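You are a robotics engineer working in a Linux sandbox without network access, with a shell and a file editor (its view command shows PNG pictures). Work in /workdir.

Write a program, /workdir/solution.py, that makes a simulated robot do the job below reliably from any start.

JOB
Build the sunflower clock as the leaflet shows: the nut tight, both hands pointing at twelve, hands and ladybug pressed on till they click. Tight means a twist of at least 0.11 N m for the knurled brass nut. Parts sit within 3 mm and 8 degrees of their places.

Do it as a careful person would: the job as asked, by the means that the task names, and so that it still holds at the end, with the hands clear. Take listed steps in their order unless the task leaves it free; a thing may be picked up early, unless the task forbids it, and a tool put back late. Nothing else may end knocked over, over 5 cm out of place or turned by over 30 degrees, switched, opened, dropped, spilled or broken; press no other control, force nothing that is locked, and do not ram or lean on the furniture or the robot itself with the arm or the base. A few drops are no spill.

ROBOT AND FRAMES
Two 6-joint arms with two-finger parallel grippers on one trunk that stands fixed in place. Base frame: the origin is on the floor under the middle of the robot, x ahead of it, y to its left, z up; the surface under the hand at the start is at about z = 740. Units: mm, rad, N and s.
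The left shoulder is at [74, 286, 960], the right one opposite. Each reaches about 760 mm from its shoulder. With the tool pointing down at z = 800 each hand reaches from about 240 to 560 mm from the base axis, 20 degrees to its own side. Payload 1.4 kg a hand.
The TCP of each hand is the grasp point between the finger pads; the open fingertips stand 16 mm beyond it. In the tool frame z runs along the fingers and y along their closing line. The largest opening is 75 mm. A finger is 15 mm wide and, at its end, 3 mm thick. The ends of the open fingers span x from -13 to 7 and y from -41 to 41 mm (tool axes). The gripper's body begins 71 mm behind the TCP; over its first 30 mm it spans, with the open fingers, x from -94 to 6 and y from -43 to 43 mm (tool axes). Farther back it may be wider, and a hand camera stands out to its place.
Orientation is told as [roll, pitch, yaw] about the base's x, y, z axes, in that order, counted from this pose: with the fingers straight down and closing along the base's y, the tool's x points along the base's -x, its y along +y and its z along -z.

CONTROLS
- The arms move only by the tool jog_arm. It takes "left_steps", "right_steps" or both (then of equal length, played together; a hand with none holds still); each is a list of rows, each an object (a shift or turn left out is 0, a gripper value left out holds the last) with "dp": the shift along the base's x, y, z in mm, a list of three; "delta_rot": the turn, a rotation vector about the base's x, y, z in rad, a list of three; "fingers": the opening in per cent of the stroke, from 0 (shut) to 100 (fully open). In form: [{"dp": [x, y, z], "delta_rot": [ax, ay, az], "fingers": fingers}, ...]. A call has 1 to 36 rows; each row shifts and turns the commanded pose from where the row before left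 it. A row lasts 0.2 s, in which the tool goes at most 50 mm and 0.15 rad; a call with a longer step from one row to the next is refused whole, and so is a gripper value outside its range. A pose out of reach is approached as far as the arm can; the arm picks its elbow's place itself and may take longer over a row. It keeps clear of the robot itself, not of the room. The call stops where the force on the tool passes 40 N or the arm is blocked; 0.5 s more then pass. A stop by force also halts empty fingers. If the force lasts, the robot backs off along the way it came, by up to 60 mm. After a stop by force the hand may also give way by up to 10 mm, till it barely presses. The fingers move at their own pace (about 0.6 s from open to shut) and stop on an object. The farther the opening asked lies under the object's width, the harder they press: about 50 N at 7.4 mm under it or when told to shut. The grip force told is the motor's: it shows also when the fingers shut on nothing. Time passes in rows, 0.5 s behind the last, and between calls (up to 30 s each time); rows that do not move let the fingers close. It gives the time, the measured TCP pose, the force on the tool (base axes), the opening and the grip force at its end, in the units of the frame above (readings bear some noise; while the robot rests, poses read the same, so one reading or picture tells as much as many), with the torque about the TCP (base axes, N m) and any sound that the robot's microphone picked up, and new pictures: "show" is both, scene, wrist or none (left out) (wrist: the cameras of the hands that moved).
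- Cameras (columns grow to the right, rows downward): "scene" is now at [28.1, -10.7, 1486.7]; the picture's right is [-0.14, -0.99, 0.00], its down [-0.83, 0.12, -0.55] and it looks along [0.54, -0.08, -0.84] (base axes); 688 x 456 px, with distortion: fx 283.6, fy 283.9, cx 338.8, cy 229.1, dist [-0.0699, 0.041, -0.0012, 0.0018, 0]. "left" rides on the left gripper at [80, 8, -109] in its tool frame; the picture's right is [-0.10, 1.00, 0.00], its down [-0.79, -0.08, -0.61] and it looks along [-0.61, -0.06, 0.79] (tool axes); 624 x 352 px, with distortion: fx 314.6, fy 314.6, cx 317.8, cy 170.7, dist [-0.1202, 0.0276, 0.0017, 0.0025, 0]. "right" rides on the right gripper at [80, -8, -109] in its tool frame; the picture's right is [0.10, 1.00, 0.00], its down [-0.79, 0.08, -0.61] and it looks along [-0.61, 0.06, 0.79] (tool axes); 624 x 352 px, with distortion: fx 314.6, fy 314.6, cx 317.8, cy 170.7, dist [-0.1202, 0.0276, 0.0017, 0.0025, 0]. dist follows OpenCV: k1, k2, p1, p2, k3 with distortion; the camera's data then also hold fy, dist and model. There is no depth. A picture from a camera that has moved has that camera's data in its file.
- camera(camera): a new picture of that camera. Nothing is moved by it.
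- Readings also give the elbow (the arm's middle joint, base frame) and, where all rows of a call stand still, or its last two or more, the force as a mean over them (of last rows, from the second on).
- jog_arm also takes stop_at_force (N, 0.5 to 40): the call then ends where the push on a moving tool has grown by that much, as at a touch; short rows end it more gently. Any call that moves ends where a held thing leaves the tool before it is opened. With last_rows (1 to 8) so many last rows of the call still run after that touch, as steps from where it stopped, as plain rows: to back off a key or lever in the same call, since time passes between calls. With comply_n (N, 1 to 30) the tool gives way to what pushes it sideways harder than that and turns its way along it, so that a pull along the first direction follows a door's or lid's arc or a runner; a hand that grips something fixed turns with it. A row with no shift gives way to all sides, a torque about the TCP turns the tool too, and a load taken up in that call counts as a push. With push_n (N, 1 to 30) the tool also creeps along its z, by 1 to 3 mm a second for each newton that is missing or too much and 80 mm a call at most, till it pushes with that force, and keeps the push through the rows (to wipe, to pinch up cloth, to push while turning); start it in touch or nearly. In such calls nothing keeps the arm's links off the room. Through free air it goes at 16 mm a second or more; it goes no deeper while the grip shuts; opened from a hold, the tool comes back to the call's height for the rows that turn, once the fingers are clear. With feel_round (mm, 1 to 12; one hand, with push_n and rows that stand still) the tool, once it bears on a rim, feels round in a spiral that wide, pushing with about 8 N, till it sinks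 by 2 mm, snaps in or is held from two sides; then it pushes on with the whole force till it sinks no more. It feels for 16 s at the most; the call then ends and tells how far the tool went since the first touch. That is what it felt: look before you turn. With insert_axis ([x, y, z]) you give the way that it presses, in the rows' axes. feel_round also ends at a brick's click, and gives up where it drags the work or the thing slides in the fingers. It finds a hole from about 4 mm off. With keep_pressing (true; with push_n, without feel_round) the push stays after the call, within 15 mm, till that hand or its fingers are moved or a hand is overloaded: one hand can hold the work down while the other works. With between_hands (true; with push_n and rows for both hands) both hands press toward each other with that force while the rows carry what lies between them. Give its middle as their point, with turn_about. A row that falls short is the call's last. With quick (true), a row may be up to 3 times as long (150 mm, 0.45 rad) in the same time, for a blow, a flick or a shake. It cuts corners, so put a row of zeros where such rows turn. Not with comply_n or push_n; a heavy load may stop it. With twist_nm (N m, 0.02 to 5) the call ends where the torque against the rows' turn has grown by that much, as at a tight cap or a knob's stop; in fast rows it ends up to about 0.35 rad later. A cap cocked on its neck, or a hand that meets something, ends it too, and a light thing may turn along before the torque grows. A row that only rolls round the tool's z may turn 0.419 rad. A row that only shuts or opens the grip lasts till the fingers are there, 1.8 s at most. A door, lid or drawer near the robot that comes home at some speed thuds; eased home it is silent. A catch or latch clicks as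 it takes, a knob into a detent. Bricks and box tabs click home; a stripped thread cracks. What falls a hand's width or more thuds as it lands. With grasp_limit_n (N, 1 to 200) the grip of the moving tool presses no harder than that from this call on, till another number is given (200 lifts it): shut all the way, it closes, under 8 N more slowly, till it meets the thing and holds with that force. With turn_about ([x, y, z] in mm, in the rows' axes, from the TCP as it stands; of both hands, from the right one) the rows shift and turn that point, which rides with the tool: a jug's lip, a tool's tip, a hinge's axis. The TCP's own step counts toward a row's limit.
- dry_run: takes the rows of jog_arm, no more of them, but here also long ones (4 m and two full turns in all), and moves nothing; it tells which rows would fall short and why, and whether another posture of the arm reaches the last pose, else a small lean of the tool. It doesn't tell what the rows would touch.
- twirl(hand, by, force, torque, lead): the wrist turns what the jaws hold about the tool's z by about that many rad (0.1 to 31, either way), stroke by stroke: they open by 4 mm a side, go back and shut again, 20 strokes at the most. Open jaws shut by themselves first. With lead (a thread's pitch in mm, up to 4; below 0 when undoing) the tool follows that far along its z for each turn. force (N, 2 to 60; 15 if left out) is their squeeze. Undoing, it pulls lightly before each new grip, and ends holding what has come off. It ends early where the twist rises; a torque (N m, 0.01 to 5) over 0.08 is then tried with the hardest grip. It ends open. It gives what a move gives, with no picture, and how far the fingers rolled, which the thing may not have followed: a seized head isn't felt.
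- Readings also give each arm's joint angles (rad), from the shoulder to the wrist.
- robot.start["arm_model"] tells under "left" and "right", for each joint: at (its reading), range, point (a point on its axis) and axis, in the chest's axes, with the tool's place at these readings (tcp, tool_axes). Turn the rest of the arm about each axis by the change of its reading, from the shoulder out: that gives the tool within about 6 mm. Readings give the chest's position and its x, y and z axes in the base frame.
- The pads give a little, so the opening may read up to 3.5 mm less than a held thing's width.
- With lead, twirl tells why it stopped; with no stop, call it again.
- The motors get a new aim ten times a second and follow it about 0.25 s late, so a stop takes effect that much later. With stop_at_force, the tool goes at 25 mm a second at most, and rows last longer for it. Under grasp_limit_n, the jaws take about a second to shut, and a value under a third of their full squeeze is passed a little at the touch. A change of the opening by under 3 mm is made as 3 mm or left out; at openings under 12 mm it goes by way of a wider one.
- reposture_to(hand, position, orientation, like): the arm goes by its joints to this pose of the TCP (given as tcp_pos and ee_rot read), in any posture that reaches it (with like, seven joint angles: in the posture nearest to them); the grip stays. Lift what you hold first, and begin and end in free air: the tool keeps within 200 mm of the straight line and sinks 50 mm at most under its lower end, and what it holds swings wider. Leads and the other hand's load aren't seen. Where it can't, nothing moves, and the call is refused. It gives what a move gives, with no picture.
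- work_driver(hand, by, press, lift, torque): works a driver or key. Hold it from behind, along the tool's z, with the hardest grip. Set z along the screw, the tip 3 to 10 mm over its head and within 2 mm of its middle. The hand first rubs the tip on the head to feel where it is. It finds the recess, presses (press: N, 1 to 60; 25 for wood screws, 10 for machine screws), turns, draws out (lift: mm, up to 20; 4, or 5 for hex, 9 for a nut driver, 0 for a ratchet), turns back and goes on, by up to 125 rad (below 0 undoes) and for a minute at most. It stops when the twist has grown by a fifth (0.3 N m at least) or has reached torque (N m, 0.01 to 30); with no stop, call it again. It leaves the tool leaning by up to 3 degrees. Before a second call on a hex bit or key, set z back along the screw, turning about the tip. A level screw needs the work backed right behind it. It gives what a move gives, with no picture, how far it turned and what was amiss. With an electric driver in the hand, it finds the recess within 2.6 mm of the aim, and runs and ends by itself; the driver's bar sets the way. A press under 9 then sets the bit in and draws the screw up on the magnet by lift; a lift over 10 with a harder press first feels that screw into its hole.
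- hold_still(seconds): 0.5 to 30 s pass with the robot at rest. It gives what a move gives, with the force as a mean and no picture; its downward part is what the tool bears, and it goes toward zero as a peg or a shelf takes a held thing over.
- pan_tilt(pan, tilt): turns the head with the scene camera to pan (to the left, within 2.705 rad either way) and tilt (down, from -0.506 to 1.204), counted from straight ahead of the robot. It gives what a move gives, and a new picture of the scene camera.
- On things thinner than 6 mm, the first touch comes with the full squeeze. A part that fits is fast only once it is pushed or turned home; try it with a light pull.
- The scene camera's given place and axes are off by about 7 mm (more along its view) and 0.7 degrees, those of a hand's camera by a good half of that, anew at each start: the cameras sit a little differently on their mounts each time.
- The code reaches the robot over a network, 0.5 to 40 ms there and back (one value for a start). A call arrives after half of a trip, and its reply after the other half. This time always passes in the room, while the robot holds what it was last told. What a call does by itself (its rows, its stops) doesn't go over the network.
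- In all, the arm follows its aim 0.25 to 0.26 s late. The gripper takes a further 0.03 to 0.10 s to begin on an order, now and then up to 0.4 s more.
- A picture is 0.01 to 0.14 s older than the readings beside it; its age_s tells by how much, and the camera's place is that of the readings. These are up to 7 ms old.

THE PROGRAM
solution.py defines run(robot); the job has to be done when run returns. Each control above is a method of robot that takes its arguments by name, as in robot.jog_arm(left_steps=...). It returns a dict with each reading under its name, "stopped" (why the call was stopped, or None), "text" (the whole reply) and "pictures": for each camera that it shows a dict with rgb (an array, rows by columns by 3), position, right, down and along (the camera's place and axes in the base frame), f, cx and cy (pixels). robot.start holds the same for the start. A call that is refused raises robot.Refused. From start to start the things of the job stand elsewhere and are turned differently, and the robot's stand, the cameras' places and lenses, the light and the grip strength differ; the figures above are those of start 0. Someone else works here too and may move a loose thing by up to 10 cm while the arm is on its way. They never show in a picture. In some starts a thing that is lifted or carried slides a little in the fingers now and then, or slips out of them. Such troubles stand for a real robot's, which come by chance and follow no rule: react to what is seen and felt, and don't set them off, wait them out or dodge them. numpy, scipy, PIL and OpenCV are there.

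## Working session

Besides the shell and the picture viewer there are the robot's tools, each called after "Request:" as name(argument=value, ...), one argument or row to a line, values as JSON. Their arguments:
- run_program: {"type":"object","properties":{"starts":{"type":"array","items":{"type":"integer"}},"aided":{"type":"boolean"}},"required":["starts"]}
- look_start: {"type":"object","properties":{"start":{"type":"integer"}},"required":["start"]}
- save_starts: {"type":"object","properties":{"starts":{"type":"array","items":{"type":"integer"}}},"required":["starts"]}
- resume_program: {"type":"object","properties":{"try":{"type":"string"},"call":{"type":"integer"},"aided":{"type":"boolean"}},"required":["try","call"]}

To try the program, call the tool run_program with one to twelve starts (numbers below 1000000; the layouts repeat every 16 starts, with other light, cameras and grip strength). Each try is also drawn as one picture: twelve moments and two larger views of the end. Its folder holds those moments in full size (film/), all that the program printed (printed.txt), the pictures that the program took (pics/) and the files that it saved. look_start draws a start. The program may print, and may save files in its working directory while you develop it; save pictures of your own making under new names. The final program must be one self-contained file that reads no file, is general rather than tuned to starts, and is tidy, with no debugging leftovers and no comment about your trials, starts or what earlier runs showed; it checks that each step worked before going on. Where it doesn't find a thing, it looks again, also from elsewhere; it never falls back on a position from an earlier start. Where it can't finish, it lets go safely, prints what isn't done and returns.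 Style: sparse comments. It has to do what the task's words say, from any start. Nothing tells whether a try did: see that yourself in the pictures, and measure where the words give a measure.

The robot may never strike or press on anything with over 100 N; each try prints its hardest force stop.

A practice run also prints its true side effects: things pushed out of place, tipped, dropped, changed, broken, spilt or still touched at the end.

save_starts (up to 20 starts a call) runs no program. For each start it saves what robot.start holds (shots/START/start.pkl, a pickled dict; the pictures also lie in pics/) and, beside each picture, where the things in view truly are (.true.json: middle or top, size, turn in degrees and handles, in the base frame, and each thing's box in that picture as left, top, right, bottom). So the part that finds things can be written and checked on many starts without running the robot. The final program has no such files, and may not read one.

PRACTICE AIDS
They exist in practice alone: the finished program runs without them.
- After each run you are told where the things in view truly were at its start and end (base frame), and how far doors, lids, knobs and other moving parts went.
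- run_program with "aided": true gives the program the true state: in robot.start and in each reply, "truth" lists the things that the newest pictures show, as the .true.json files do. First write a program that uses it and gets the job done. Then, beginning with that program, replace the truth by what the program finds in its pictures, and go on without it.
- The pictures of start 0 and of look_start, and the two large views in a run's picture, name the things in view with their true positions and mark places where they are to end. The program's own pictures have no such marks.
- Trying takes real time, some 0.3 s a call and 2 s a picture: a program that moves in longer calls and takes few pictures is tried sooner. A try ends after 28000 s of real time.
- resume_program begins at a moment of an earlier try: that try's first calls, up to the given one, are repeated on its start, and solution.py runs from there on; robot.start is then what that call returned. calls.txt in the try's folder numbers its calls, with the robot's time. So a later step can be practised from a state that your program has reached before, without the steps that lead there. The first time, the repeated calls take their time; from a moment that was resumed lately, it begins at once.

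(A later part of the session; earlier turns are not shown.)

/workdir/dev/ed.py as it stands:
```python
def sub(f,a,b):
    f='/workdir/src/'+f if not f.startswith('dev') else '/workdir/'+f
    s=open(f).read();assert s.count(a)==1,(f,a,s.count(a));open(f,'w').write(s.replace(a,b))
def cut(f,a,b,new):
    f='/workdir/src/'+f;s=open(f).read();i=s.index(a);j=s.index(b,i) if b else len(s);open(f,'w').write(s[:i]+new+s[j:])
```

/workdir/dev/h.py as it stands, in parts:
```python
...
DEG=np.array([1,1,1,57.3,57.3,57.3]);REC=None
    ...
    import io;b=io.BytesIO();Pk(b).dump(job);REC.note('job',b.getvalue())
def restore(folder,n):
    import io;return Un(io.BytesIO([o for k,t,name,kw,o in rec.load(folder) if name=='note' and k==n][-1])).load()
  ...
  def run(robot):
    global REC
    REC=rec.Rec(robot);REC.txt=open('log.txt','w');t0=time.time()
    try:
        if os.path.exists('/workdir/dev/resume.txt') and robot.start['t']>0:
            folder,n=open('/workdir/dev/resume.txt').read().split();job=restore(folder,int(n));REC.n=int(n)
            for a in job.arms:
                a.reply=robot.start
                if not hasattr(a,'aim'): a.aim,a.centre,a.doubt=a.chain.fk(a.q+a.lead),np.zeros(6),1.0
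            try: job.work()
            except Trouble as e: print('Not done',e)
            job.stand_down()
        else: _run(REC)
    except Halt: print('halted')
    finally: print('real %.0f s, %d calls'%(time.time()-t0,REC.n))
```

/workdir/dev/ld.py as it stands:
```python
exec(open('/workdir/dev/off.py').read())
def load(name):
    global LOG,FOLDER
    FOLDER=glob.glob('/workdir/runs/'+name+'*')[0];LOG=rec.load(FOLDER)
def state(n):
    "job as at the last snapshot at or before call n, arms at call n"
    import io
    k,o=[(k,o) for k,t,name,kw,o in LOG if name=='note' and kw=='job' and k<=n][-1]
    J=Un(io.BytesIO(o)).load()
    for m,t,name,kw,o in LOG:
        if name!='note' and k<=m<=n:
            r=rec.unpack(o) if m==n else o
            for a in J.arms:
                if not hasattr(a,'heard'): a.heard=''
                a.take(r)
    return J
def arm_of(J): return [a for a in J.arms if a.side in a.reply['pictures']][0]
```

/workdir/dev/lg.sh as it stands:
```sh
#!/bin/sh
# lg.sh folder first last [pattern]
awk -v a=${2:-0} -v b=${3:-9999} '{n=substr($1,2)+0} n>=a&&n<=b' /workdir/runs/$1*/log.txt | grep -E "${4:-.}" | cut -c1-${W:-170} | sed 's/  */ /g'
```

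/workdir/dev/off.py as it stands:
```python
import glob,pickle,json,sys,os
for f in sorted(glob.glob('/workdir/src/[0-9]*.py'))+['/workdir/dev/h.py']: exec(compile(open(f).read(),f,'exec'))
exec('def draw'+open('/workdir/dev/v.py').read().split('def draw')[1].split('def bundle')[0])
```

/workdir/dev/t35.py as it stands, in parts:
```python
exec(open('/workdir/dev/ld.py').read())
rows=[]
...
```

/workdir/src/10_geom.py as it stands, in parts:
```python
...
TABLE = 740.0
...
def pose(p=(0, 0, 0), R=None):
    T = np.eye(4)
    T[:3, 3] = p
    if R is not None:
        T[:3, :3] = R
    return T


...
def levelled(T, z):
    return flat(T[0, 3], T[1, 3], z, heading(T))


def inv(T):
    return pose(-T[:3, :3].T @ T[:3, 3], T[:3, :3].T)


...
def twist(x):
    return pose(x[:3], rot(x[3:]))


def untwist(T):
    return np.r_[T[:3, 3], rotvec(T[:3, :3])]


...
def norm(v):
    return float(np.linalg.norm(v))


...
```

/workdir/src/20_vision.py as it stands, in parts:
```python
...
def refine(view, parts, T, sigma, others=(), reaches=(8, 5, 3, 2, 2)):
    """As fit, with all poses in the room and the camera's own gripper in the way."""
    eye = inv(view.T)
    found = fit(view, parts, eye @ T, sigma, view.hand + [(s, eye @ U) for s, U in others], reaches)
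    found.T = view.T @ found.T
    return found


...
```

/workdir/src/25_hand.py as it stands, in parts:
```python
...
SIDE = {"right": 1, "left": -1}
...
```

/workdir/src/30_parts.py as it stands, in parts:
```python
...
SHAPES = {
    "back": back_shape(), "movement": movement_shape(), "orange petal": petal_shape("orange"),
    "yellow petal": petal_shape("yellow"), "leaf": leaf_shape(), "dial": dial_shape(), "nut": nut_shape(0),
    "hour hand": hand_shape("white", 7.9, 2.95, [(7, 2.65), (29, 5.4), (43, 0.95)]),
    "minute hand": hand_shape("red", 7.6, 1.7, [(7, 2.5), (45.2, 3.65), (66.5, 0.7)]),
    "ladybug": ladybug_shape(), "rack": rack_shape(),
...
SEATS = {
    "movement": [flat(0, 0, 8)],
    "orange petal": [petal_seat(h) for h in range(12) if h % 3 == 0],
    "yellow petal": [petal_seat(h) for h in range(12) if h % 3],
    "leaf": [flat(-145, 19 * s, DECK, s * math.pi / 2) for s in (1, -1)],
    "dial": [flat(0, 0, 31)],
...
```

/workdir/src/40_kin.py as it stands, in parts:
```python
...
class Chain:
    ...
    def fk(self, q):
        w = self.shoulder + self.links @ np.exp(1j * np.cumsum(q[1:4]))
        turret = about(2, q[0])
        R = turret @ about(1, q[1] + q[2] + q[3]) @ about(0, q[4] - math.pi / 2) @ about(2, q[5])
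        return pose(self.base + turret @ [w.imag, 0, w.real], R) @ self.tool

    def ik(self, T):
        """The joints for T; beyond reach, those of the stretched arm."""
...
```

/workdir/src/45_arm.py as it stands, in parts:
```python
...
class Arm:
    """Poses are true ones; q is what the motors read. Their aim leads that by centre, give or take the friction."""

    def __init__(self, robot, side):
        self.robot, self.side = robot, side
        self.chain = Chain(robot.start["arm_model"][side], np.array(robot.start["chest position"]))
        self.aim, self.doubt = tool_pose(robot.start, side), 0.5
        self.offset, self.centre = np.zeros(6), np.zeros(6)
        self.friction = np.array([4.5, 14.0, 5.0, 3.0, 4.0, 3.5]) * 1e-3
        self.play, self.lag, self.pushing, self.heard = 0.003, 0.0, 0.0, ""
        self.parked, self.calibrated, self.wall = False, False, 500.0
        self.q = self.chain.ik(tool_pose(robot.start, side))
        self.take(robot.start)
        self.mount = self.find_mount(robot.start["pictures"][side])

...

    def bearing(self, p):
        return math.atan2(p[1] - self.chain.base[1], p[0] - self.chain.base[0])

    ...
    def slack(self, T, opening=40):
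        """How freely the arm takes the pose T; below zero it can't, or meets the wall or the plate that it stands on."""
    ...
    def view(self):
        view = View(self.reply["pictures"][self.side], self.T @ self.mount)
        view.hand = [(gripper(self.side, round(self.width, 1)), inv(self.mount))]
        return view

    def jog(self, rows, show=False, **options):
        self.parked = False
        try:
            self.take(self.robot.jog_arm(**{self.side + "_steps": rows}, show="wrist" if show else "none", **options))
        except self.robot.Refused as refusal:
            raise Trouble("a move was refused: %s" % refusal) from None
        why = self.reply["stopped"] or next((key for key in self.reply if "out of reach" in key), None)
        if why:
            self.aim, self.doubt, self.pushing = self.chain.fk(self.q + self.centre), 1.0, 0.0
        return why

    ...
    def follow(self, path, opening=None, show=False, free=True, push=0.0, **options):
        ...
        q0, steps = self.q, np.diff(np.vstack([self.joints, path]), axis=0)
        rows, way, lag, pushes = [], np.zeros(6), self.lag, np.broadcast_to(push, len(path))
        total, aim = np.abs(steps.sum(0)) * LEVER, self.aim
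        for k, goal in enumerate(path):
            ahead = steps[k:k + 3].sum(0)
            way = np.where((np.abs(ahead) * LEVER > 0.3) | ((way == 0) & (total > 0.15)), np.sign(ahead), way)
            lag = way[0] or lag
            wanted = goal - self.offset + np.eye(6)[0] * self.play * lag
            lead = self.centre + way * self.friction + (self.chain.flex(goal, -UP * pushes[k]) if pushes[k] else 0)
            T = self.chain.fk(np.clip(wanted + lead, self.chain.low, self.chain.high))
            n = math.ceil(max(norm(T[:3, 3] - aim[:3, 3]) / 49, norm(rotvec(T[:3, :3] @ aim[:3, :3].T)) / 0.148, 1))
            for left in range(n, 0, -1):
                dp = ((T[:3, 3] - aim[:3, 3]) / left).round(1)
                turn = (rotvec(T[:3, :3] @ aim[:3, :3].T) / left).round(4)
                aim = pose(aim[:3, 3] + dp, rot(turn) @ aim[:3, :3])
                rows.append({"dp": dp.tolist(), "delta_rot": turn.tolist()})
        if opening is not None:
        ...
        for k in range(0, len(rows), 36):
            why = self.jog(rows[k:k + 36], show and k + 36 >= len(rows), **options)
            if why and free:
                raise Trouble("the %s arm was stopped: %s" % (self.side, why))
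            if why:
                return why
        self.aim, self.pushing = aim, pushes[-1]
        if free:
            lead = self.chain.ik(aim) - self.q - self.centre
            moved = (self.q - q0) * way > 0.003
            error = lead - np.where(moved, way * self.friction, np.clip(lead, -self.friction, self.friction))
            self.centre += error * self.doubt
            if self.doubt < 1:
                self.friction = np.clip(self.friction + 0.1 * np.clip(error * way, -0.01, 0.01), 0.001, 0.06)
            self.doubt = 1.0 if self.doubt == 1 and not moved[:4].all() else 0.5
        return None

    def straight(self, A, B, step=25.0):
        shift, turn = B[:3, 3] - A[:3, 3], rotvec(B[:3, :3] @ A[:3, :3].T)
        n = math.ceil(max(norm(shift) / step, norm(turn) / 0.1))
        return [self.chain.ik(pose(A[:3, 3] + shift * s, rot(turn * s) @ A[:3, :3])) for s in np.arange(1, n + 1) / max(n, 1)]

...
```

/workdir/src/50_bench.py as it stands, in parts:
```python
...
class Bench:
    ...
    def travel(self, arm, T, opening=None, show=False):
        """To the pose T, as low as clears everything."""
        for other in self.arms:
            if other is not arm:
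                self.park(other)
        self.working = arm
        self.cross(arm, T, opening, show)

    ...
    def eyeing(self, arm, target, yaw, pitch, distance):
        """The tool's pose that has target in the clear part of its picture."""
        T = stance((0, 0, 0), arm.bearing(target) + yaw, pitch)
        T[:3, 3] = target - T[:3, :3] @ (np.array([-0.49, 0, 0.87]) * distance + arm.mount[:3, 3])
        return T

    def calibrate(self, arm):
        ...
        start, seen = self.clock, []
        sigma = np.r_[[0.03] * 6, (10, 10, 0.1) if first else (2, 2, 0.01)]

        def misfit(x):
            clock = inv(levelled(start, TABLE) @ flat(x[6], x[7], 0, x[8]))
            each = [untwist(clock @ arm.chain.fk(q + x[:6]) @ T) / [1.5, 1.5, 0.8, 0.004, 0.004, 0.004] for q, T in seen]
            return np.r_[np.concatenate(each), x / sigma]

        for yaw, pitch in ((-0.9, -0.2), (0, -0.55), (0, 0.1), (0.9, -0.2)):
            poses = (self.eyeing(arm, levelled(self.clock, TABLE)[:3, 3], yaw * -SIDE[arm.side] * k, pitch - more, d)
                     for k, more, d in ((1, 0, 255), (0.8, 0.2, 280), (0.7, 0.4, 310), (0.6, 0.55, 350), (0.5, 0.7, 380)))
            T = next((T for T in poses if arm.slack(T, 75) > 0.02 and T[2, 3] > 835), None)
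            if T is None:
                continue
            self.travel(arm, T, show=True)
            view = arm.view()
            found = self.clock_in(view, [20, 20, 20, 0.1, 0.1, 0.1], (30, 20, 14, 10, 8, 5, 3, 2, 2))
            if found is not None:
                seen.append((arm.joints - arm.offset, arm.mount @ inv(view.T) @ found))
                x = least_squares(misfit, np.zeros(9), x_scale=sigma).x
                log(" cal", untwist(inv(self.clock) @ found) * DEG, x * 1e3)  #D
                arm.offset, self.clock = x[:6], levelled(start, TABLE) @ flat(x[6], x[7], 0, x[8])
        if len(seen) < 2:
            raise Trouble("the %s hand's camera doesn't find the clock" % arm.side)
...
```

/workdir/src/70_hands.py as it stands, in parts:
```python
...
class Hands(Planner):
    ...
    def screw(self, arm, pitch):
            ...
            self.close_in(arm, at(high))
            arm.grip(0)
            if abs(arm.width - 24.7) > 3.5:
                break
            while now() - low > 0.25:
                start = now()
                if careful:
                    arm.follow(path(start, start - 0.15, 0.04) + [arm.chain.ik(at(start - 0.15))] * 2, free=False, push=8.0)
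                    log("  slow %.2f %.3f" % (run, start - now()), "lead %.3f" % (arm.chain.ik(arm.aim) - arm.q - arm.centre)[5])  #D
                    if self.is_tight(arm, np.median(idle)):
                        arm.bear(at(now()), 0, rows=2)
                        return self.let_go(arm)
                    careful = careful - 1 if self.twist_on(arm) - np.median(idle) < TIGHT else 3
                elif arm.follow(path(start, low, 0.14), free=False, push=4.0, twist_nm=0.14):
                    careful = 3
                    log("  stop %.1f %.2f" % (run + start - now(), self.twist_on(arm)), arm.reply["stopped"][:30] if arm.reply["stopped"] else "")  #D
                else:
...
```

```bash
cd /workdir && cat > /tmp/e.py <<'E'
exec(open('/workdir/dev/ed.py').read())
f='45_arm.py'
sub(f,'''"""Poses are true ones; q is what the motors read. Their aim leads that by centre, give or take the friction."""''','''"""Poses are true ones; q is what the motors read, and aim is the pose that they are taken to be heading for."""''')
sub(f,'''        self.offset, self.centre = np.zeros(6), np.zeros(6)
        self.friction = np.array([4.5, 14.0, 5.0, 3.0, 4.0, 3.5]) * 1e-3
''','''        self.offset, self.wear = np.zeros(6), np.ones(6)
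''')
sub(f,'''    def bearing(self, p):''','''    def friction(self, q):
        """By how much each joint trails its aim; the shoulder does so the more, the farther the arm reaches."""
        reach = norm((self.chain.fk(q)[:3, 3] - self.chain.base)[:2])
        return np.array([4.5, 0.031 * reach, 6.0, 3.5, 4.0, 3.5]) * 1e-3 * self.wear

    def bearing(self, p):''')
sub(f,"self.aim, self.doubt, self.pushing = self.chain.fk(self.q + self.centre), 1.0, 0.0","self.aim, self.doubt, self.pushing = self.chain.fk(self.q), 1.0, 0.0")
sub(f,"lead = self.centre + way * self.friction + (self","lead = way * self.friction(goal) + (self")
cut(f,"            lead = self.chain.ik(aim) - self.q - self.centre","    def straight",'''            lead, friction = self.chain.ik(aim) - self.q, self.friction(self.q)
            moved = (self.q - q0) * way > 0.003
            error = lead - np.where(moved, way * friction, np.clip(lead, -friction, friction))
            self.aim = self.chain.fk(self.q + lead - error * self.doubt)
            if self.doubt < 1:
                self.wear = np.clip(self.wear + 0.1 * np.clip(error * way / friction, -0.7, 0.7), 0.5, 1.8)
            self.doubt = 1.0 if self.doubt == 1 and not moved[:4].all() else 0.5
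        return None

''')
sub(f,'''        n = math.ceil(max(norm(shift) / step, norm(turn) / 0.1))
''','''        n = math.ceil(max(norm(shift) / step, norm(turn) / 0.1, 250 * abs(self.chain.ik(B) - self.chain.ik(A))[2] / step))
''')
sub('70_hands.py',"(arm.chain.ik(arm.aim) - arm.q - arm.centre)[5]","(arm.chain.ik(arm.aim) - arm.q)[5]")
sub('dev/h.py',"if not hasattr(a,'aim'): a.aim,a.centre,a.doubt=a.chain.fk(a.q+a.lead),np.zeros(6),1.0","upgrade(a)")
sub('dev/h.py',"def restore(folder,n):","""def upgrade(a):
    if hasattr(a,'centre'):
        a.aim=a.chain.fk(a.chain.ik(a.aim)-a.centre);a.wear=np.ones(6);del a.centre,a.friction
def restore(folder,n):""")
sub('dev/ld.py',"                if not hasattr(a,'heard'): a.heard=''","                upgrade(a)")
E
python /tmp/e.py && cat dev/off.py && dev/lg.sh 031_start31 0 999 | tail -32
```

```text
import glob,pickle,json,sys,os
for f in sorted(glob.glob('/workdir/src/[0-9]*.py'))+['/workdir/dev/h.py']: exec(compile(open(f).read(),f,'exec'))
exec('def draw'+open('/workdir/dev/v.py').read().split('def draw')[1].split('def bundle')[0])
[67] cal [ 0.5 0.1 0.4 0. 0. -0. ] [ -16.7 -8.5 15.3 2.2 -25.1 2.7 596.3 -244.2 -1.9]
[67] TROUBLE the left hand's camera doesn't find the clock
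[72] survey [] [('nut', array([ 421., -513.])), ('hou', array([ 465., -513.])), ('min', array([ 507., -513.])), ('ora', array([546., 126.])), ('ora', array([603., 208.]))
[72] PLAN orange petal [603.1 208.1] ('left', -0.5, 0) seat [-68. -0.] via [430. 1.2]
[73] clock 0.69 442 [ 0.1 -0.3 -0.1 -0.1 0.1 -0.1]
[73] cal [ 0.1 -0.3 -0.1 -0.1 0.1 -0.1] [ -16.2 -6.7 11.4 4.8 -25.7 4.6 450.3 -122.4 -1.8]
[73] TROUBLE the left hand's camera doesn't find the clock
[78] survey [] [('nut', array([ 421., -513.])), ('hou', array([ 465., -513.])), ('min', array([ 507., -513.])), ('ora', array([546., 126.])), ('ora', array([633., 238.]))
[78] PLAN orange petal [545.6 125.6] ('left', -0.2, 3.14) seat [-68. -0.] via [440.6 -38.4]
[79] clock 0.70 451 [ 0.6 -0.5 -0.9 0.1 0.1 -0.1]
[79] cal [ 0.6 -0.5 -0.9 0.1 0.1 -0.1] [ -15. -10. 15.1 2.1 -24.1 5.2 587.7 -288.4 -1.4]
[79] TROUBLE the left hand's camera doesn't find the clock
[84] survey [] [('nut', array([ 421., -513.])), ('hou', array([ 465., -513.])), ('min', array([ 507., -513.])), ('ora', array([546., 126.])), ('ora', array([633., 236.]))
[84] PLAN orange petal [633.1 235.6] ('left', -0.5, 3.14) seat [-68. -0.] via [440.6 -38.4]
[85] clock 0.68 427 [-0.5 -0.1 1.2 -0.1 0.1 0. ]
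[85] cal [-0.5 -0.1 1.2 -0.1 0.1 0. ] [ -14.2 -4.5 9.7 2.9 -24.8 8.3 363.4 -119.2 -1.1]
[85] TROUBLE the left hand's camera doesn't find the clock
[90] survey [] [('nut', array([ 421., -513.])), ('hou', array([ 465., -513.])), ('min', array([ 507., -513.])), ('ora', array([546., 126.])), ('ora', array([633., 236.]))
[90] PLAN orange petal [545.6 125.6] ('left', -0.2, 3.14) seat [-68. -0.] via [440.6 -38.4]
[91] clock 0.68 435 [ 0.5 -0.1 -0.3 -0. -0. 0. ]
[91] cal [ 0.5 -0.1 -0.3 -0. -0. 0. ] [-13. -4.3 7.3 6.1 -22.7 10.2 255.7 -61.9 -0.7]
[91] TROUBLE the left hand's camera doesn't find the clock
[96] survey [] [('nut', array([ 421., -513.])), ('hou', array([ 465., -513.])), ('min', array([ 507., -513.])), ('ora', array([546., 126.])), ('ora', array([633., 236.]))
[96] PLAN orange petal [545.6 125.6] ('left', -0.2, 3.14) seat [-68. -0.] via [440.6 -38.4]
[97] clock 0.67 425 [0.3 0.4 0.1 0.1 0. 0. ]
[97] cal [0.3 0.4 0.1 0.1 0. 0. ] [-12.5 -3.9 7.7 4.1 -21. 11. 265.4 -98.5 -0.4]
[97] TROUBLE the left hand's camera doesn't find the clock
[102] survey [] [('nut', array([ 421., -513.])), ('hou', array([ 465., -513.])), ('min', array([ 507., -513.])), ('ora', array([546., 126.])), ('ora', array([633., 236.])
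[102] PLAN orange petal [545.6 125.6] ('left', -0.2, 3.14) seat [-68. -0.] via [440.6 -38.4]
[103] clock 0.70 443 [-0.3 -0.1 0. -0.1 0.1 -0. ]
[103] cal [-0.3 -0.1 0. -0.1 0.1 -0. ] [-12.4 -2.6 5.5 4.9 -21.8 11.9 187. -32.1 -0.3]
[103] TROUBLE the left hand's camera doesn't find the clock
```

```bash
cd /workdir && cat > /tmp/a.py <<'E'
exec(open('/workdir/dev/ld.py').read())
load('031_start31');J=state(72);arm=J.arms[1];print(arm.chain.base,J.clock[:3,3],arm.chain.low*57.3,arm.chain.high*57.3)
for yaw in (-0.9,-0.45,0,0.45,0.9):
  print('yaw',yaw)
  for pitch in (0.1,-0.2,-0.4,-0.55,-0.7,-0.9):
    s=''
    for d in (220,255,300,350,400,450):
        T=J.eyeing(arm,levelled(J.clock,TABLE)[:3,3],yaw,pitch,d)
        s+=' %5.2f z%3.0f r%3.0f|'%(arm.slack(T,75),T[2,3],norm((T[:3,3]-arm.chain.base)[:2]))
    print(' %5.2f'%pitch,s)
E
python /tmp/a.py; cat dev/t18.py
```

```text
[ 59.7 300.    0. ] [ 546.  -151.5  740. ] [-173.  -88.    2.  -88.    2. -118.] [148. 118. 175.  88. 178. 118.]
yaw -0.9
  0.10  -0.08 z821 r644| -0.08 z853 r636| -0.11 z894 r625| -0.18 z940 r614| -0.25 z985 r603| -0.32 z1031 r593|
 -0.20  -0.08 z811 r631| -0.08 z838 r617| -0.08 z872 r601| -0.08 z910 r585| -0.10 z947 r570| -0.18 z985 r556|
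 -0.40  -0.08 z802 r623| -0.08 z823 r607| -0.08 z850 r589| -0.08 z881 r570| -0.08 z912 r554| -0.09 z942 r540|
 -0.55  -0.08 z793 r618| -0.08 z810 r601| -0.08 z832 r581| -0.08 z856 r562| -0.08 z880 r545| -0.08 z904 r531|
 -0.70  -0.08 z782 r614| -0.08 z795 r596|  0.03 z810 r576|  0.07 z828 r556|  0.09 z845 r539|  0.07 z863 r526|
 -0.90   0.06 z767 r610|  0.11 z773 r592|  0.14 z780 r571|  0.16 z788 r550|  0.15 z796 r534|  0.13 z804 r522|
yaw -0.45
  0.10  -0.08 z821 r642| -0.08 z853 r630| -0.14 z894 r614| -0.21 z940 r596| -0.28 z985 r578| -0.35 z1031 r561|
 -0.20  -0.08 z811 r622| -0.08 z838 r601| -0.08 z872 r575| -0.08 z910 r547| -0.08 z947 r519| -0.15 z985 r492|
 -0.40  -0.08 z802 r610| -0.08 z823 r585|  0.06 z850 r554|  0.16 z881 r521|  0.22 z912 r488|  0.26 z942 r456|
 -0.55   0.04 z793 r602|  0.16 z810 r575|  0.25 z832 r541|  0.31 z856 r504|  0.36 z880 r469|  0.40 z904 r434|
 -0.70   0.21 z782 r596|  0.28 z795 r567|  0.35 z810 r531|  0.42 z828 r492|  0.46 z845 r454|  0.50 z863 r418|
 -0.90   0.32 z767 r590|  0.38 z773 r559|  0.45 z780 r521|  0.51 z788 r481|  0.56 z796 r441|  0.59 z804 r404|
yaw 0
  0.10  -0.08 z821 r644| -0.08 z853 r630| -0.14 z894 r612| -0.22 z940 r592| -0.29 z985 r572| -0.36 z1031 r552|
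 -0.20  -0.08 z811 r621| -0.08 z838 r599| -0.08 z872 r569| -0.08 z910 r537| -0.08 z947 r504| -0.14 z985 r471|
 -0.40  -0.08 z802 r608| -0.08 z823 r580|  0.14 z850 r545|  0.24 z881 r505|  0.30 z912 r466|  0.35 z942 r426|
 -0.55   0.12 z793 r600|  0.22 z810 r569|  0.31 z832 r530|  0.39 z856 r486|  0.45 z880 r443|  0.50 z904 r399|
 -0.70   0.26 z782 r592|  0.34 z795 r560|  0.42 z810 r518|  0.49 z828 r471|  0.56 z845 r424|  0.62 z863 r377|
 -0.90   0.37 z767 r585|  0.44 z773 r551|  0.52 z780 r506|  0.60 z788 r457|  0.60 z796 r408|  0.40 z804 r359|
yaw 0.45
  0.10  -0.08 z821 r651| -0.08 z853 r638| -0.13 z894 r622| -0.20 z940 r605| -0.27 z985 r587| -0.35 z1031 r570|
 -0.20  -0.08 z811 r630| -0.08 z838 r610| -0.08 z872 r585| -0.08 z910 r557| -0.08 z947 r530| -0.14 z985 r503|
 -0.40  -0.08 z802 r619| -0.08 z823 r594| -0.04 z850 r564|  0.12 z881 r531|  0.19 z912 r499|  0.23 z942 r468|
 -0.55  -0.08 z793 r611|  0.12 z810 r585|  0.21 z832 r551|  0.29 z856 r515|  0.34 z880 r480|  0.37 z904 r447|
 -0.70   0.17 z782 r605|  0.25 z795 r577|  0.33 z810 r541|  0.39 z828 r503|  0.44 z845 r466|  0.48 z863 r431|
 -0.90   0.29 z767 r599|  0.36 z773 r569|  0.42 z780 r532|  0.48 z788 r492| -1.00 z796 r453| -1.00 z804 r418|
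yaw 0.9
  0.10  -0.08 z821 r659| -0.08 z853 r651| -0.10 z894 r641| -0.17 z940 r630| -0.24 z985 r619| -0.30 z1031 r609|
 -0.20  -0.08 z811 r646| -0.08 z838 r633| -0.08 z872 r617| -0.08 z910 r601| -0.09 z947 r586| -0.17 z985 r573|
 -0.40  -0.08 z802 r638| -0.08 z823 r623| -0.08 z850 r605| -0.08 z881 r587| -0.08 z912 r571| -0.09 z942 r557|
 -0.55  -0.08 z793 r634| -0.08 z810 r617| -0.08 z832 r598| -0.08 z856 r579| -0.08 z880 r563| -0.08 z904 r549|
 -0.70  -0.08 z782 r630| -0.08 z795 r613| -0.08 z810 r592| -0.08 z828 r573| -0.08 z845 r557| -0.08 z863 r544|
 -0.90  -0.08 z767 r626| -0.03 z773 r608|  0.05 z780 r588|  0.08 z788 r568| -1.00 z796 r552| -1.00 z804 r540|
exec(open('/workdir/dev/off.py').read())
for k in map(int,sys.argv[1:]):
    st=pickle.load(open('shots/%d/start.pkl'%k,'rb'))
    class R: start=st
    J=Job(R);th=truth({'truth':(lambda j:j if isinstance(j,list) else j['things'])(json.load(open('shots/%d/pics/000_scene.true.json'%k)))})
    J.clock=[T for n,T in th if n=='back'][0];J.loose=[Thing(n,T) for n,T in th if n!='back'];v=View(st['pictures']['scene'])
    J.loose+=[Thing('ladybug',T) for T in spot(v,[(SHAPES['ladybug'],HERE)],TABLE,BENCH,least=.7)]
    J.loose+=[Thing(n,HERE,True) for n in ON_RACK];J.set_rack((spot(v,[(SHAPES['rack'],HERE)]+[(SHAPES[n],U) for n,U in ON_RACK.items()],TABLE,(190,600,-740,-300))+[flat(340,-560,740)])[0])
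    J.ground=np.vstack([apply(T,s.corners)[:,:2] for s,T in J.obstacles()]);line=['%d r=%.0f h=%.0f:'%(k,norm((J.clock[:3,3]-J.arms[0].chain.base)[:2]),heading(J.clock)*57.3)];t0=time.time()
    J.arms[1].wall=max(520,J.ground[:,1].max()+125)
    J.fixtures={STAND:levelled(t.T,740) for t in J.loose if t.kind=='dial'}
    for a in J.arms: a.calibrated=True
    rad=lambda t:min(norm((t.middle-a.chain.base)[:2]) for a in J.arms)
    def use(way,up):
        J.working=way[0]
        for a in J.arms: a.parked=a is not way[0]
        line.append((way[0].side[0].upper() if up else way[0].side[0])+('%.0f'%(-10*way[1]) if way[1] else ''))
    def take(t,way): J.held=t;J.way=way;J.loose.remove(t);t.racked=False;return True
    def put_down(arm,T): use(J.way,0);J.held.T=T;J.loose.append(J.held)
    def install(arm,seat,*a):
        use(J.way,1);kind=J.held.kind
        if kind!='nut': J.built.append((J.held.shape,seat));J.open[kind]=[s for s in J.open[kind] if s is not seat]
    def draw(t,arm,shift): line.append('DRAG(%.0f,%.0f)'%(rad(t),norm(shift)));t.T=pose(shift)@t.T
    def slide(way,goal): line.append('SLIDE(%.0f,%.0f,%.0f)'%(*(goal-J.clock)[:2,3],wrap(heading(goal)-heading(J.clock))*57.3));J.clock=goal
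    J.take,J.put_down,J.install,J.insert,J.draw,J.slide=take,put_down,install,install,draw,slide;J.let_go=J.travel=J.regard=lambda *a,**k:0
    J.screw=lambda arm,p:line.append('screw(%s %.2f %.1f)'%(arm.side[0],p,np.ptp(J.stroke(arm,p,J.clock))))
    for kind in SEATS:
        line.append('|')
        for it in range(40):
            if not J.open[kind]: break
            try: J.advance(kind)
            except Trouble as e: line.append('-' if 'to be seen' in str(e) else 'FAIL');J.open[kind]=[];break
    print(' '.join(line),'%.0fs'%(time.time()-t0),flush=True)
```

```bash
cd /workdir && cat > /tmp/e.py <<'E'
exec(open('/workdir/dev/ed.py').read())
f='50_bench.py'
cut(f,"        for yaw, pitch in ((-0.9, -0.2)","            self.travel(arm, T, show=True)\n            view",'''        grid = list(itertools.product((0, 0.45, -0.45, 0.7, -0.7, 0.9, -0.9), (0.1, -0.2, -0.4, -0.55, -0.7), range(255, 450, 45)))
        for wish in ((0.9 * SIDE[arm.side], -0.2, 255), (0, -0.55, 255), (0, 0.1, 255), (-0.9 * SIDE[arm.side], -0.2, 255)):
            grid.sort(key=lambda view: norm(np.subtract(view, wish) / [1, 0.8, 250]))
            poses = ((view, self.eyeing(arm, levelled(self.clock, TABLE)[:3, 3], *view)) for view in grid)
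            chosen, T = next(((view, T) for view, T in poses if arm.slack(T, 75) > 0.02 and T[2, 3] > 835), (None, None))
            if T is None:
                break
            grid = [view for view in grid if view[:2] != chosen[:2]]
''')
E
python /tmp/e.py; cat > /tmp/a.py <<'E'
exec(open('/workdir/dev/ld.py').read())
load('031_start24')
import io
snaps=[k for k,t,name,kw,o in LOG if name=='note'];print(snaps)
for n,t,name,kw,o in LOG:
    if name=='jog_arm' and o['pictures'] and n>int(sys.argv[1]) and n<int(sys.argv[2]):
        J=state(n);arm=arm_of(J)
        if norm((arm.T-J.clock)[:2,3])>170: continue
        v=arm.view();k=max(s for s in snaps if s<=n)
        firm=[(s,T) for s,T in J.built if s in(SHAPES['back'],SHAPES['movement'])];rest=[(s,J.clock@T) for s,T in J.built if s not in(SHAPES['back'],SHAPES['movement'])]
        a=refine(v,J.built,J.clock,[4,4,3,.015,.015,.05],[],(16,12,8,5,3,2,2));b=refine(v,firm,J.clock,[4,4,3,.015,.015,.05],rest,(16,12,8,5,3,2,2))
        print(n,len(J.built),'z%.0f'%arm.T[2,3],'all %.2f %d firm %.2f %d'%(a.share,a.count,b.share,b.count),untwist(inv(a.T)@b.T)*DEG)
E
python /tmp/a.py 330 560
```

```text
[0, 8, 23, 27, 35, 43, 59, 73, 90, 97, 102, 104, 109, 116, 121, 123, 128, 135, 140, 147, 152, 160, 165, 174, 189, 215, 231, 235, 240, 249, 268, 277, 293, 307, 312, 317, 321, 326, 330, 335, 354, 363, 399, 408, 431, 447, 462, 470, 475, 480, 488, 493, 501, 506, 514, 519, 527, 532, 540, 546, 554]
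341 11 z817 all 0.43 223 firm 0.43 96 [-0.1  0.2 -0.2 -0.2 -0.1  0.3]
342 11 z788 all 0.46 218 firm 0.32 64 [ 1.  -1.8 -1.1  0.1 -0.4  0.5]
354 12 z807 all 0.57 328 firm 0.49 75 [ 0.   0.4 -0.3 -0.3 -0.2  0.8]
365 12 z826 all 0.72 183 firm 0.65 54 [ 0.1  0.5 -1.8  0.5  0.8  0. ]
369 12 z803 all 0.55 230 firm 0.44 67 [ 0.6  0.8 -1.  -0.5  0.1  0.5]
370 12 z791 all 0.59 169 firm 0.27 20 [-5.2  2.6 -3.6 -0.4 -0.3  0.2]
376 12 z788 all 0.58 170 firm 0.33 22 [-3.4  9.1 -1.8 -0.6 -0.3  3.2]
386 12 z789 all 0.59 166 firm 0.31 21 [-1.3  7.2 -1.6 -0.2  0.4  2.8]
399 13 z815 all 0.68 289 firm 0.63 65 [ 0.6  0.2 -0.1 -0.3  0.1  0.2]
414 13 z813 all 0.64 130 firm 0.83 47 [-0.8 -1.1  1.1 -0.2  0.1  0.2]
415 13 z794 all 0.45 123 firm 0.30 21 [-0.6 -3.2  1.   0.8  0.2 -0.9]
423 13 z792 all 0.46 121 firm 0.34 22 [-0.9 -3.1  1.1  0.8  0.2 -0.3]
431 14 z816 all 0.71 145 firm 0.83 18 [-0.5 -0.7  0.7 -0.1 -0.  -0.7]
437 14 z805 all 0.50 319 firm 0.31 81 [ 1.6  1.7 -1.9  0.3  0.   0.3]
438 14 z793 all 0.52 308 firm 0.37 89 [ 0.9  0.9 -1.1  0.6 -0.5 -0.4]
447 15 z815 all 0.65 478 firm 0.70 156 [-0.   0.3 -0.4  0.5 -0.1 -0.1]
452 15 z812 all 0.60 281 firm 0.74 84 [-0.  -0.4 -0.7 -0.9  0.4 -0. ]
453 15 z794 all 0.52 245 firm 0.61 71 [ 0.  -0.6 -0.6 -0.9  0.4 -0.1]
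462 16 z814 all 0.61 319 firm 0.78 60 [-0.  -0.3 -0.5  0.1  0.3 -0.1]
463 16 z853 all 0.54 521 firm 0.64 127 [ 0.4  0.5  0.5 -0.  -0.3  0.2]
464 16 z797 all 0.45 380 firm 0.41 70 [ 0.3  0.6  0.3 -0.4 -0.3  0.1]
470 16 z813 all 0.35 323 firm 0.43 96 [ 0.5 -0.1 -0.8 -0.9 -0.5  0.2]
480 16 z856 all 0.07 32 firm 0.05 5 [ 0.7  2.   3.7  0.1 -0.1  0.9]
493 16 z857 all 0.06 30 firm 0.06 6 [-0.5 -2.4  2.8 -0.2 -0.3  2.6]
506 16 z855 all 0.07 40 firm 0.06 8 [ 1.6 -2.9  2.7  0.  -0.2  2.9]
519 16 z855 all 0.07 41 firm 0.07 8 [ 0.9  0.1  1.7 -0.5 -0.   3.4]
532 16 z857 all 0.06 32 firm 0.08 10 [ 1.4  0.6  0.9 -0.4 -0.2  3.2]
546 16 z856 all 0.07 37 firm 0.06 7 [ 0.1 -1.2  1.6 -0.1 -0.6  3.2]
559 16 z856 all 0.06 36 firm 0.06 7 [-1.5 -0.5  2.3 -0.2 -0.1  3.1]
```

```bash
cd /workdir && cat dev/tr.py; python dev/tr.py 031_start24 | tail -30; dev/lg.sh 031_start24 0 999 'seated'
```

```text
# truth of seated petals and leaves relative to the clock, whenever it changes: tr.py RUN
exec(open('/workdir/dev/ld.py').read());import re
load(sys.argv[1]);last={};hist={};C=None
for n,t,name,kw,o in LOG:
    if name=='note' or not isinstance(o,dict) or not o.get('truth'): continue
    th=o['truth'];b=[x for x in th if 'back' in x['name']]
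    if b: C=flat(b[0]['centre'][0],b[0]['centre'][1],740,math.radians(b[0]['yaw'])+math.pi/2)@flat(48.5,0,0);cy=b[0]['yaw']+90
    else: continue
    for x in th:
        p=apply(inv(C),x['centre'])
        if np.hypot(*p[:2])<110 and 'petal' in x['name'] and p[2]<24.5:
            a=math.degrees(math.atan2(p[1],p[0]));h=round(a/30)%12;key=(12-h)%12;v=np.array([x.get('tilt',0),p[2],(x['yaw']-cy-30*h+180)%360-180])
        elif 'leaf' in x['name'] and abs(p[0]+145)<10 and abs(p[1])<50 and p[2]<24.5:
            key=20+(p[1]>0);v=np.array([x.get('tilt',0),p[2],(x['yaw']-cy-90*np.sign(p[1])+180)%360-180])
        else: continue
        if key not in last or (np.abs(v-last[key])>[1.5,1.5,2.5]).any(): hist.setdefault(key,[]).append('%d:%.0f/%.0f/%.0f'%(n,*v));last[key]=v
for k in sorted(hist): print(k,' '.join(hist[k]),'END %.0f/%.0f/%.0f'%tuple(last[k]))
0 185:0/24/0 188:8/23/0 350:10/23/0 END 10/23/0
1 302:1/24/0 306:7/23/0 467:10/23/1 END 10/23/1
2 394:3/23/0 398:7/23/0 467:9/23/-1 END 9/23/-1
3 69:0/23/0 72:2/23/0 398:3/23/-3 467:5/23/-3 END 5/23/-3
4 264:1/24/1 304:3/23/1 459:5/23/0 467:8/23/-1 END 8/23/-1
5 289:1/24/1 292:13/23/0 END 13/23/0
6 55:0/24/0 467:0/23/-4 END 0/23/-4
7 211:1/23/0 214:3/23/0 429:5/23/0 467:8/23/0 END 8/23/0
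8 230:18/23/-1 466:26/21/-1 467:26/21/-12 END 26/21/-12
9 86:2/24/0 467:8/23/1 END 8/23/1
10 350:2/24/0 374:4/23/0 467:8/23/2 END 8/23/2
11 427:3/24/0 467:9/23/1 END 9/23/1
21 458:1/24/0 461:7/22/0 END 7/22/0
[23] seated 0.78 74 [-0.4 -0.3 -0. -0.1 0.1 -0.1]
[59] seated 0.99 84 [-0.4 -0.5 0.5 -0. -0.2 -0.2]
[73] seated 0.95 81 [-0.7 0.5 0.4 -0.1 -0.1 0.2]
[90] seated 0.91 54 [-0.4 -0.1 0.7 0.1 0.8 -0.3]
[189] seated 0.49 25 [ 0.3 -0.1 -0.1 -0.1 2.8 0.7]
[215] seated 0.94 72 [-0.6 0.3 0.4 -0.2 1.3 -0. ]
[231] seated 0.72 56 [ 0. -0.7 0. 0.4 1.2 -1.1]
[268] seated 0.95 81 [-1. -0. 0.4 0.2 0. 0.6]
[293] seated 0.75 64 [-0.5 -0.2 0.1 0.1 -0.2 0.1]
[307] seated 0.99 88 [-0.8 2.3 2. 0.4 6. -0.4]
[354] seated 0.96 86 [ 0.3 -0.2 0.3 -0.3 3.2 0.9]
[399] seated 0.97 90 [-0.9 0.4 0.5 0.2 -1. 0.3]
[431] seated 0.85 43 [ 0.9 -0.3 0.5 0.1 2.1 0. ]
[447] seated 0.67 56 [-0.9 0.1 -0.2 0.1 1.3 0. ]
[462] seated 0.79 67 [ 0.3 0.3 0. -0.2 6.9 -0.2]
```

```bash
cd /workdir && sed -n '/^def draw/,/^def bundle/p' dev/v.py; cat > /tmp/a.py <<'E'
exec(open('/workdir/dev/ld.py').read())
load('031_start24');ims=[]
for n in (189,215,231,268,293,307,354,399,431,447,462):
    J=state(n);arm=arm_of(J);v=arm.view();shape,T=J.built[-1];kind=[k for k in SHAPES if SHAPES[k] is shape][0]
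    seat=min(SEATS[kind],key=lambda s:norm((s-T)[:3,3]));others=[(s,J.clock@U) for s,U in J.built[:-1]];out=[]
    piv=pose((18 if 'petal' in kind else 10,0,0))
    for a in (0,.12,.24,.36):
        f=refine(v,[(shape,inv(piv))],J.clock@seat@piv@twist(np.array([0,0,0,0,a,0])),[1,1,.7,.02,.06,.06],others,(6,4,3,2,2))
        E=inv(J.clock@seat)@f.T@inv(piv);out.append('%.2f/%d t%.0f x%.1f z%.1f'%(f.share,f.count,untwist(E)[4]*57.3,E[0,3],E[2,3]))
    print(n,' | '.join(out))
    if n in(189,231,293,354): ims.append(cv2.cvtColor(v.raw,cv2.COLOR_RGB2BGR))
cv2.imwrite('/workdir/view/s.png',np.vstack([np.hstack(ims[:2]),np.hstack(ims[2:])]))
E
python /tmp/a.py
```

```text
def draw(view,things,others=(),sc=2,im=None,col=(255,0,255)):
    if im is None: im=cv2.resize(view.raw[:,:,::-1],None,fx=sc,fy=sc,interpolation=cv2.INTER_CUBIC)
    for i,(s,T) in enumerate(things):
        rest=[t for j,t in enumerate(things) if j!=i]+list(others)
        idx=outline(view,s,T,rest)[0]
        for u in view.pixels(apply(T,s.points[idx])):
            cv2.circle(im,tuple((((u+.5)*sc-.5)*16).astype(int)),14,col,-1,cv2.LINE_AA,4)
    return im
def tile(ims,cols,out,flip=True):
    ims=[cv2.rotate(i,1) if flip else i for i in ims]
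    h=max(i.shape[0] for i in ims);w=max(i.shape[1] for i in ims)
    ims=[cv2.copyMakeBorder(i,0,h-i.shape[0],0,w-i.shape[1],0) for i in ims]
    while len(ims)%cols: ims.append(np.zeros_like(ims[0]))
    cv2.imwrite('/workdir/view/'+out,np.vstack([np.hstack(ims[k:k+cols]) for k in range(0,len(ims),cols)]))
def toolT(o,h): return pose(o[h+'_tcp_pos'],Rotation.from_euler('xyz',o[h+'_ee_rot']).as_matrix()@DOWN)
def topview(view,z,x0,x1,y0,y1,ppm=6,F=np.eye(4)):
    xs=np.arange(x0,x1,1/ppm);ys=np.arange(y1,y0,-1/ppm)
    P=np.stack(np.broadcast_arrays(xs[None],ys[:,None],z),-1)
    uv=view.project(apply(F,P)).astype(np.float32)
    im=cv2.remap(view.raw[:,:,::-1],uv[...,0],uv[...,1],cv2.INTER_CUBIC)
    for x in range(int(np.ceil(x0/10))*10,int(x1),10):
        cv2.line(im,(int((x-x0)*ppm),0),(int((x-x0)*ppm),im.shape[0]),(255,255,0) if x else (255,0,255),1); cv2.putText(im,str(x),(int((x-x0)*ppm)+1,12),0,.4,(255,0,0),1)
    for y in range(int(np.ceil(y0/10))*10,int(y1),10):
        cv2.line(im,(0,int((y1-y)*ppm)),(im.shape[1],int((y1-y)*ppm)),(255,255,0) if y else (255,0,255),1); cv2.putText(im,str(y),(1,int((y1-y)*ppm)-2),0,.4,(255,0,0),1)
    return im
def bundle(fn,p,free,views,Ts,sig=None,others=None,reaches=(8,5,3,2,2),shared=None,psig=3.0,step=2.0,verbose=True):
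189 0.97/47 t8 x0.7 z2.9 | 0.97/48 t8 x0.6 z3.0 | 0.98/46 t9 x0.6 z3.0 | 0.41/14 t20 x1.0 z6.2
215 0.99/76 t3 x-0.7 z1.5 | 0.99/80 t4 x-0.8 z1.5 | 0.98/81 t5 x-0.9 z1.8 | 0.66/59 t18 x-0.8 z6.5
231 0.73/59 t2 x-0.0 z0.8 | 0.92/80 t9 x-0.8 z3.4 | 0.96/86 t14 x-0.9 z5.0 | 0.97/90 t17 x-0.6 z6.0
268 0.94/80 t1 x-1.0 z0.5 | 0.97/83 t2 x-0.9 z1.0 | 0.84/76 t11 x-1.4 z3.9 | 0.80/75 t17 x-1.1 z6.1
293 0.85/72 t3 x-0.9 z1.5 | 0.97/91 t10 x-1.1 z3.8 | 1.00/96 t13 x-1.0 z4.9 | 1.00/97 t17 x-1.0 z5.9
307 0.99/88 t7 x-0.8 z2.8 | 1.00/89 t8 x-0.7 z3.1 | 1.00/89 t8 x-0.6 z3.4 | 0.99/87 t9 x-0.6 z3.8
354 0.97/87 t4 x0.4 z0.9 | 0.96/87 t5 x0.3 z1.4 | 0.96/87 t7 x0.3 z1.8 | 0.19/17 t19 x0.2 z6.6
399 0.97/92 t2 x-1.0 z1.4 | 0.98/95 t6 x-1.1 z2.3 | 1.00/99 t9 x-1.2 z3.0 | 0.90/91 t16 x-1.8 z5.6
431 0.89/44 t3 x0.5 z1.2 | 0.90/45 t3 x0.5 z1.3 | 0.90/44 t3 x0.5 z1.4 | 0.30/10 t21 x1.2 z6.3
447 0.70/59 t-1 x-0.8 z-0.4 | 0.67/60 t7 x-0.8 z1.3 | 0.69/64 t12 x-1.4 z2.7 | 0.67/63 t16 x-1.8 z3.7
462 0.75/63 t7 x-0.1 z1.1 | 0.76/62 t8 x-0.1 z1.3 | 0.73/59 t8 x-0.2 z1.5 | 0.62/46 t14 x2.0 z2.5
```

View /workdir/view/s.png

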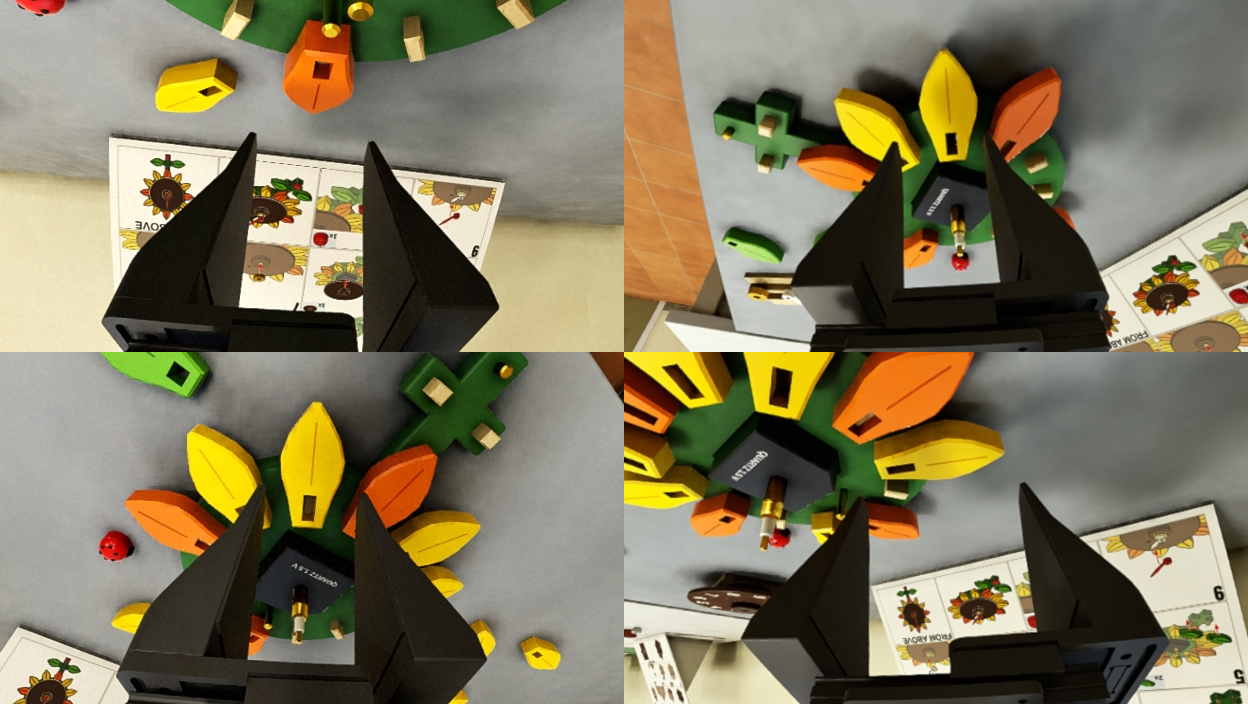

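```bash
cd /workdir && dev/lg.sh 031_start24 0 999 'aimed|landed' | cut -c1-120 | head -70
```

```text
[17] aimed [-0.2 -0.5 8.3 0.1 0.4 -0.3]
[19] landed None [ 0.5 -0. 5.1] [-0.5 -1.3 0.1 -0.1 0.4 -0.2] [1.3, -0.1, 2.8] 
[53] aimed [-0.6 0.3 8.2 0.2 -0.4 -0.1]
[55] landed None [-1. 0.1 7.2] [-1.2 0.2 -2.2 0.3 -0.5 -0. ] [-2.0, -1.5, 2.3] 
[67] aimed [-1. -0.2 8.5 -0.2 0.1 -0.1]
[69] landed None [-0.8 0. 6. ] [-1.1 0.3 -0.2 0. 0.1 -0.1] [3.3, 1.5, 4.2] 
[84] aimed [-0.6 -1.6 11.4 0.9 0.2 0. ]
[86] landed None [-0.5 -0.2 8.3] [-0.7 1.5 -1.7 1.8 0.3 -0. ] [3.0, -0.6, 5.8] 
[183] aimed [-0.4 -0.5 8.8 -0.7 -0.3 0. ]
[185] landed None [-0.5 -0.6 6.5] [-1.3 -1. -0.1 -0.7 -0.3 0.1] [-4.9, -1.7, 3.6] 
[198] aimed [ 1.7 -1. 12. 0. 0.3 0.2]
[201] landed 11.0 [ 2. -0.9 9.4] [ 2.7 -0.8 6.9 0.2 0.2 0.3] [-2.3, 2.3, 5.5] 
[209] aimed [ 0. -0. 7.5 0.1 -0.5 0.3]
[211] landed None [-0.7 0.3 5.5] [-0.3 0.2 -2.2 0.1 -0.6 0.3] [-3.0, 2.4, 3.5] 
[224] aimed [ 2.4 1.1 9.5 0.6 -0.3 -0. ]
[227] landed None [2.1 1.2 8.6] [ 3.1 1.4 2.7 0.7 -0.5 0.1] [-0.9, -0.4, 5.8] 
[262] aimed [-0.4 0.6 11.1 0.1 -0.2 0.2]
[264] landed None [-1.4 0.9 8.1] [-1.5 0.2 -1.6 0.1 0.4 0.1] [-0.2, -0.1, 6.3] 
[287] aimed [-0.6 -0. 10.9 -0.5 0. 0.3]
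[289] landed None [-1. 0. 8.4] [-1.2 0. -1. -0.5 -0.1 0.2] [1.0, 0.7, 5.3] 
[301] aimed [-0.5 -0.1 5.8 -0.5 0.5 -0. ]
[303] landed None [-0.9 -0.6 0.9] [-1.3 -0.1 0.6 -0.6 0.9 -0.2] [0.7, -0.5, 6.0] 
[347] aimed [ 0.4 0.1 10.3 -0.6 -0.2 -0.1]
[350] landed None [0.4 1.5 9.8] [-0.5 2.4 -1.3 0.1 -0. -0.1] [4.3, -2.9, 2.8] 
[371] aimed [ 0.2 -0.8 9.8 -0.4 -0.1 -0.1]
[374] landed 11.0 [0. 0.3 9.5] [ 0.4 0.7 6.4 0.3 -0.1 -0. ] [0.1, 1.9, 5.5] 
[382] aimed [-0.6 -2. 9. 0.1 -0.6 0.1]
[384] landed 11.0 [-0.6 -2. 8.7] [-1.1 -2.2 8.1 0.5 -0.5 0.2] [-0.3, -0.1, 6.3] 
[392] aimed [-0.6 2.2 9.9 0.4 0.5 0.1]
[395] landed None [-0.6 2.1 9.6] [-1.2 0.6 1. 0.1 0.7 -0. ] [-2.2, 0.3, 6.8] 
[419] aimed [-0. 0.3 10.5 -0.9 -0.3 -0.1]
[421] landed 11.0 [0.8 0.7 9.6] [ 0.5 0.5 8. -1.1 -0.4 0.1] [1.5, 0.6, 5.5] 
[425] aimed [-0.4 0. 12.4 -1.4 3.1 0.3]
[427] landed None [-1.2 0.3 4.6] [-1.3 0.3 1.7 -1.3 3. 0.2] [0.5, 0.8, 7.2] 
[440] aimed [-0.5 0.3 10.4 -0.2 -0.3 -0.2]
[443] landed None [-1.4 1.1 9.2] [-1.5 -0.2 -1.3 -0.5 0.4 -0.3] [-1.8, -0.4, 3.7] 
[455] aimed [ 0.4 1.1 8.6 0.9 -0.8 -0.2]
[458] landed None [0.6 0.5 8.6] [ 0.7 0.4 -1.4 0.5 -1.1 -0.2] [0.7, 2.6, 4.4] 
```

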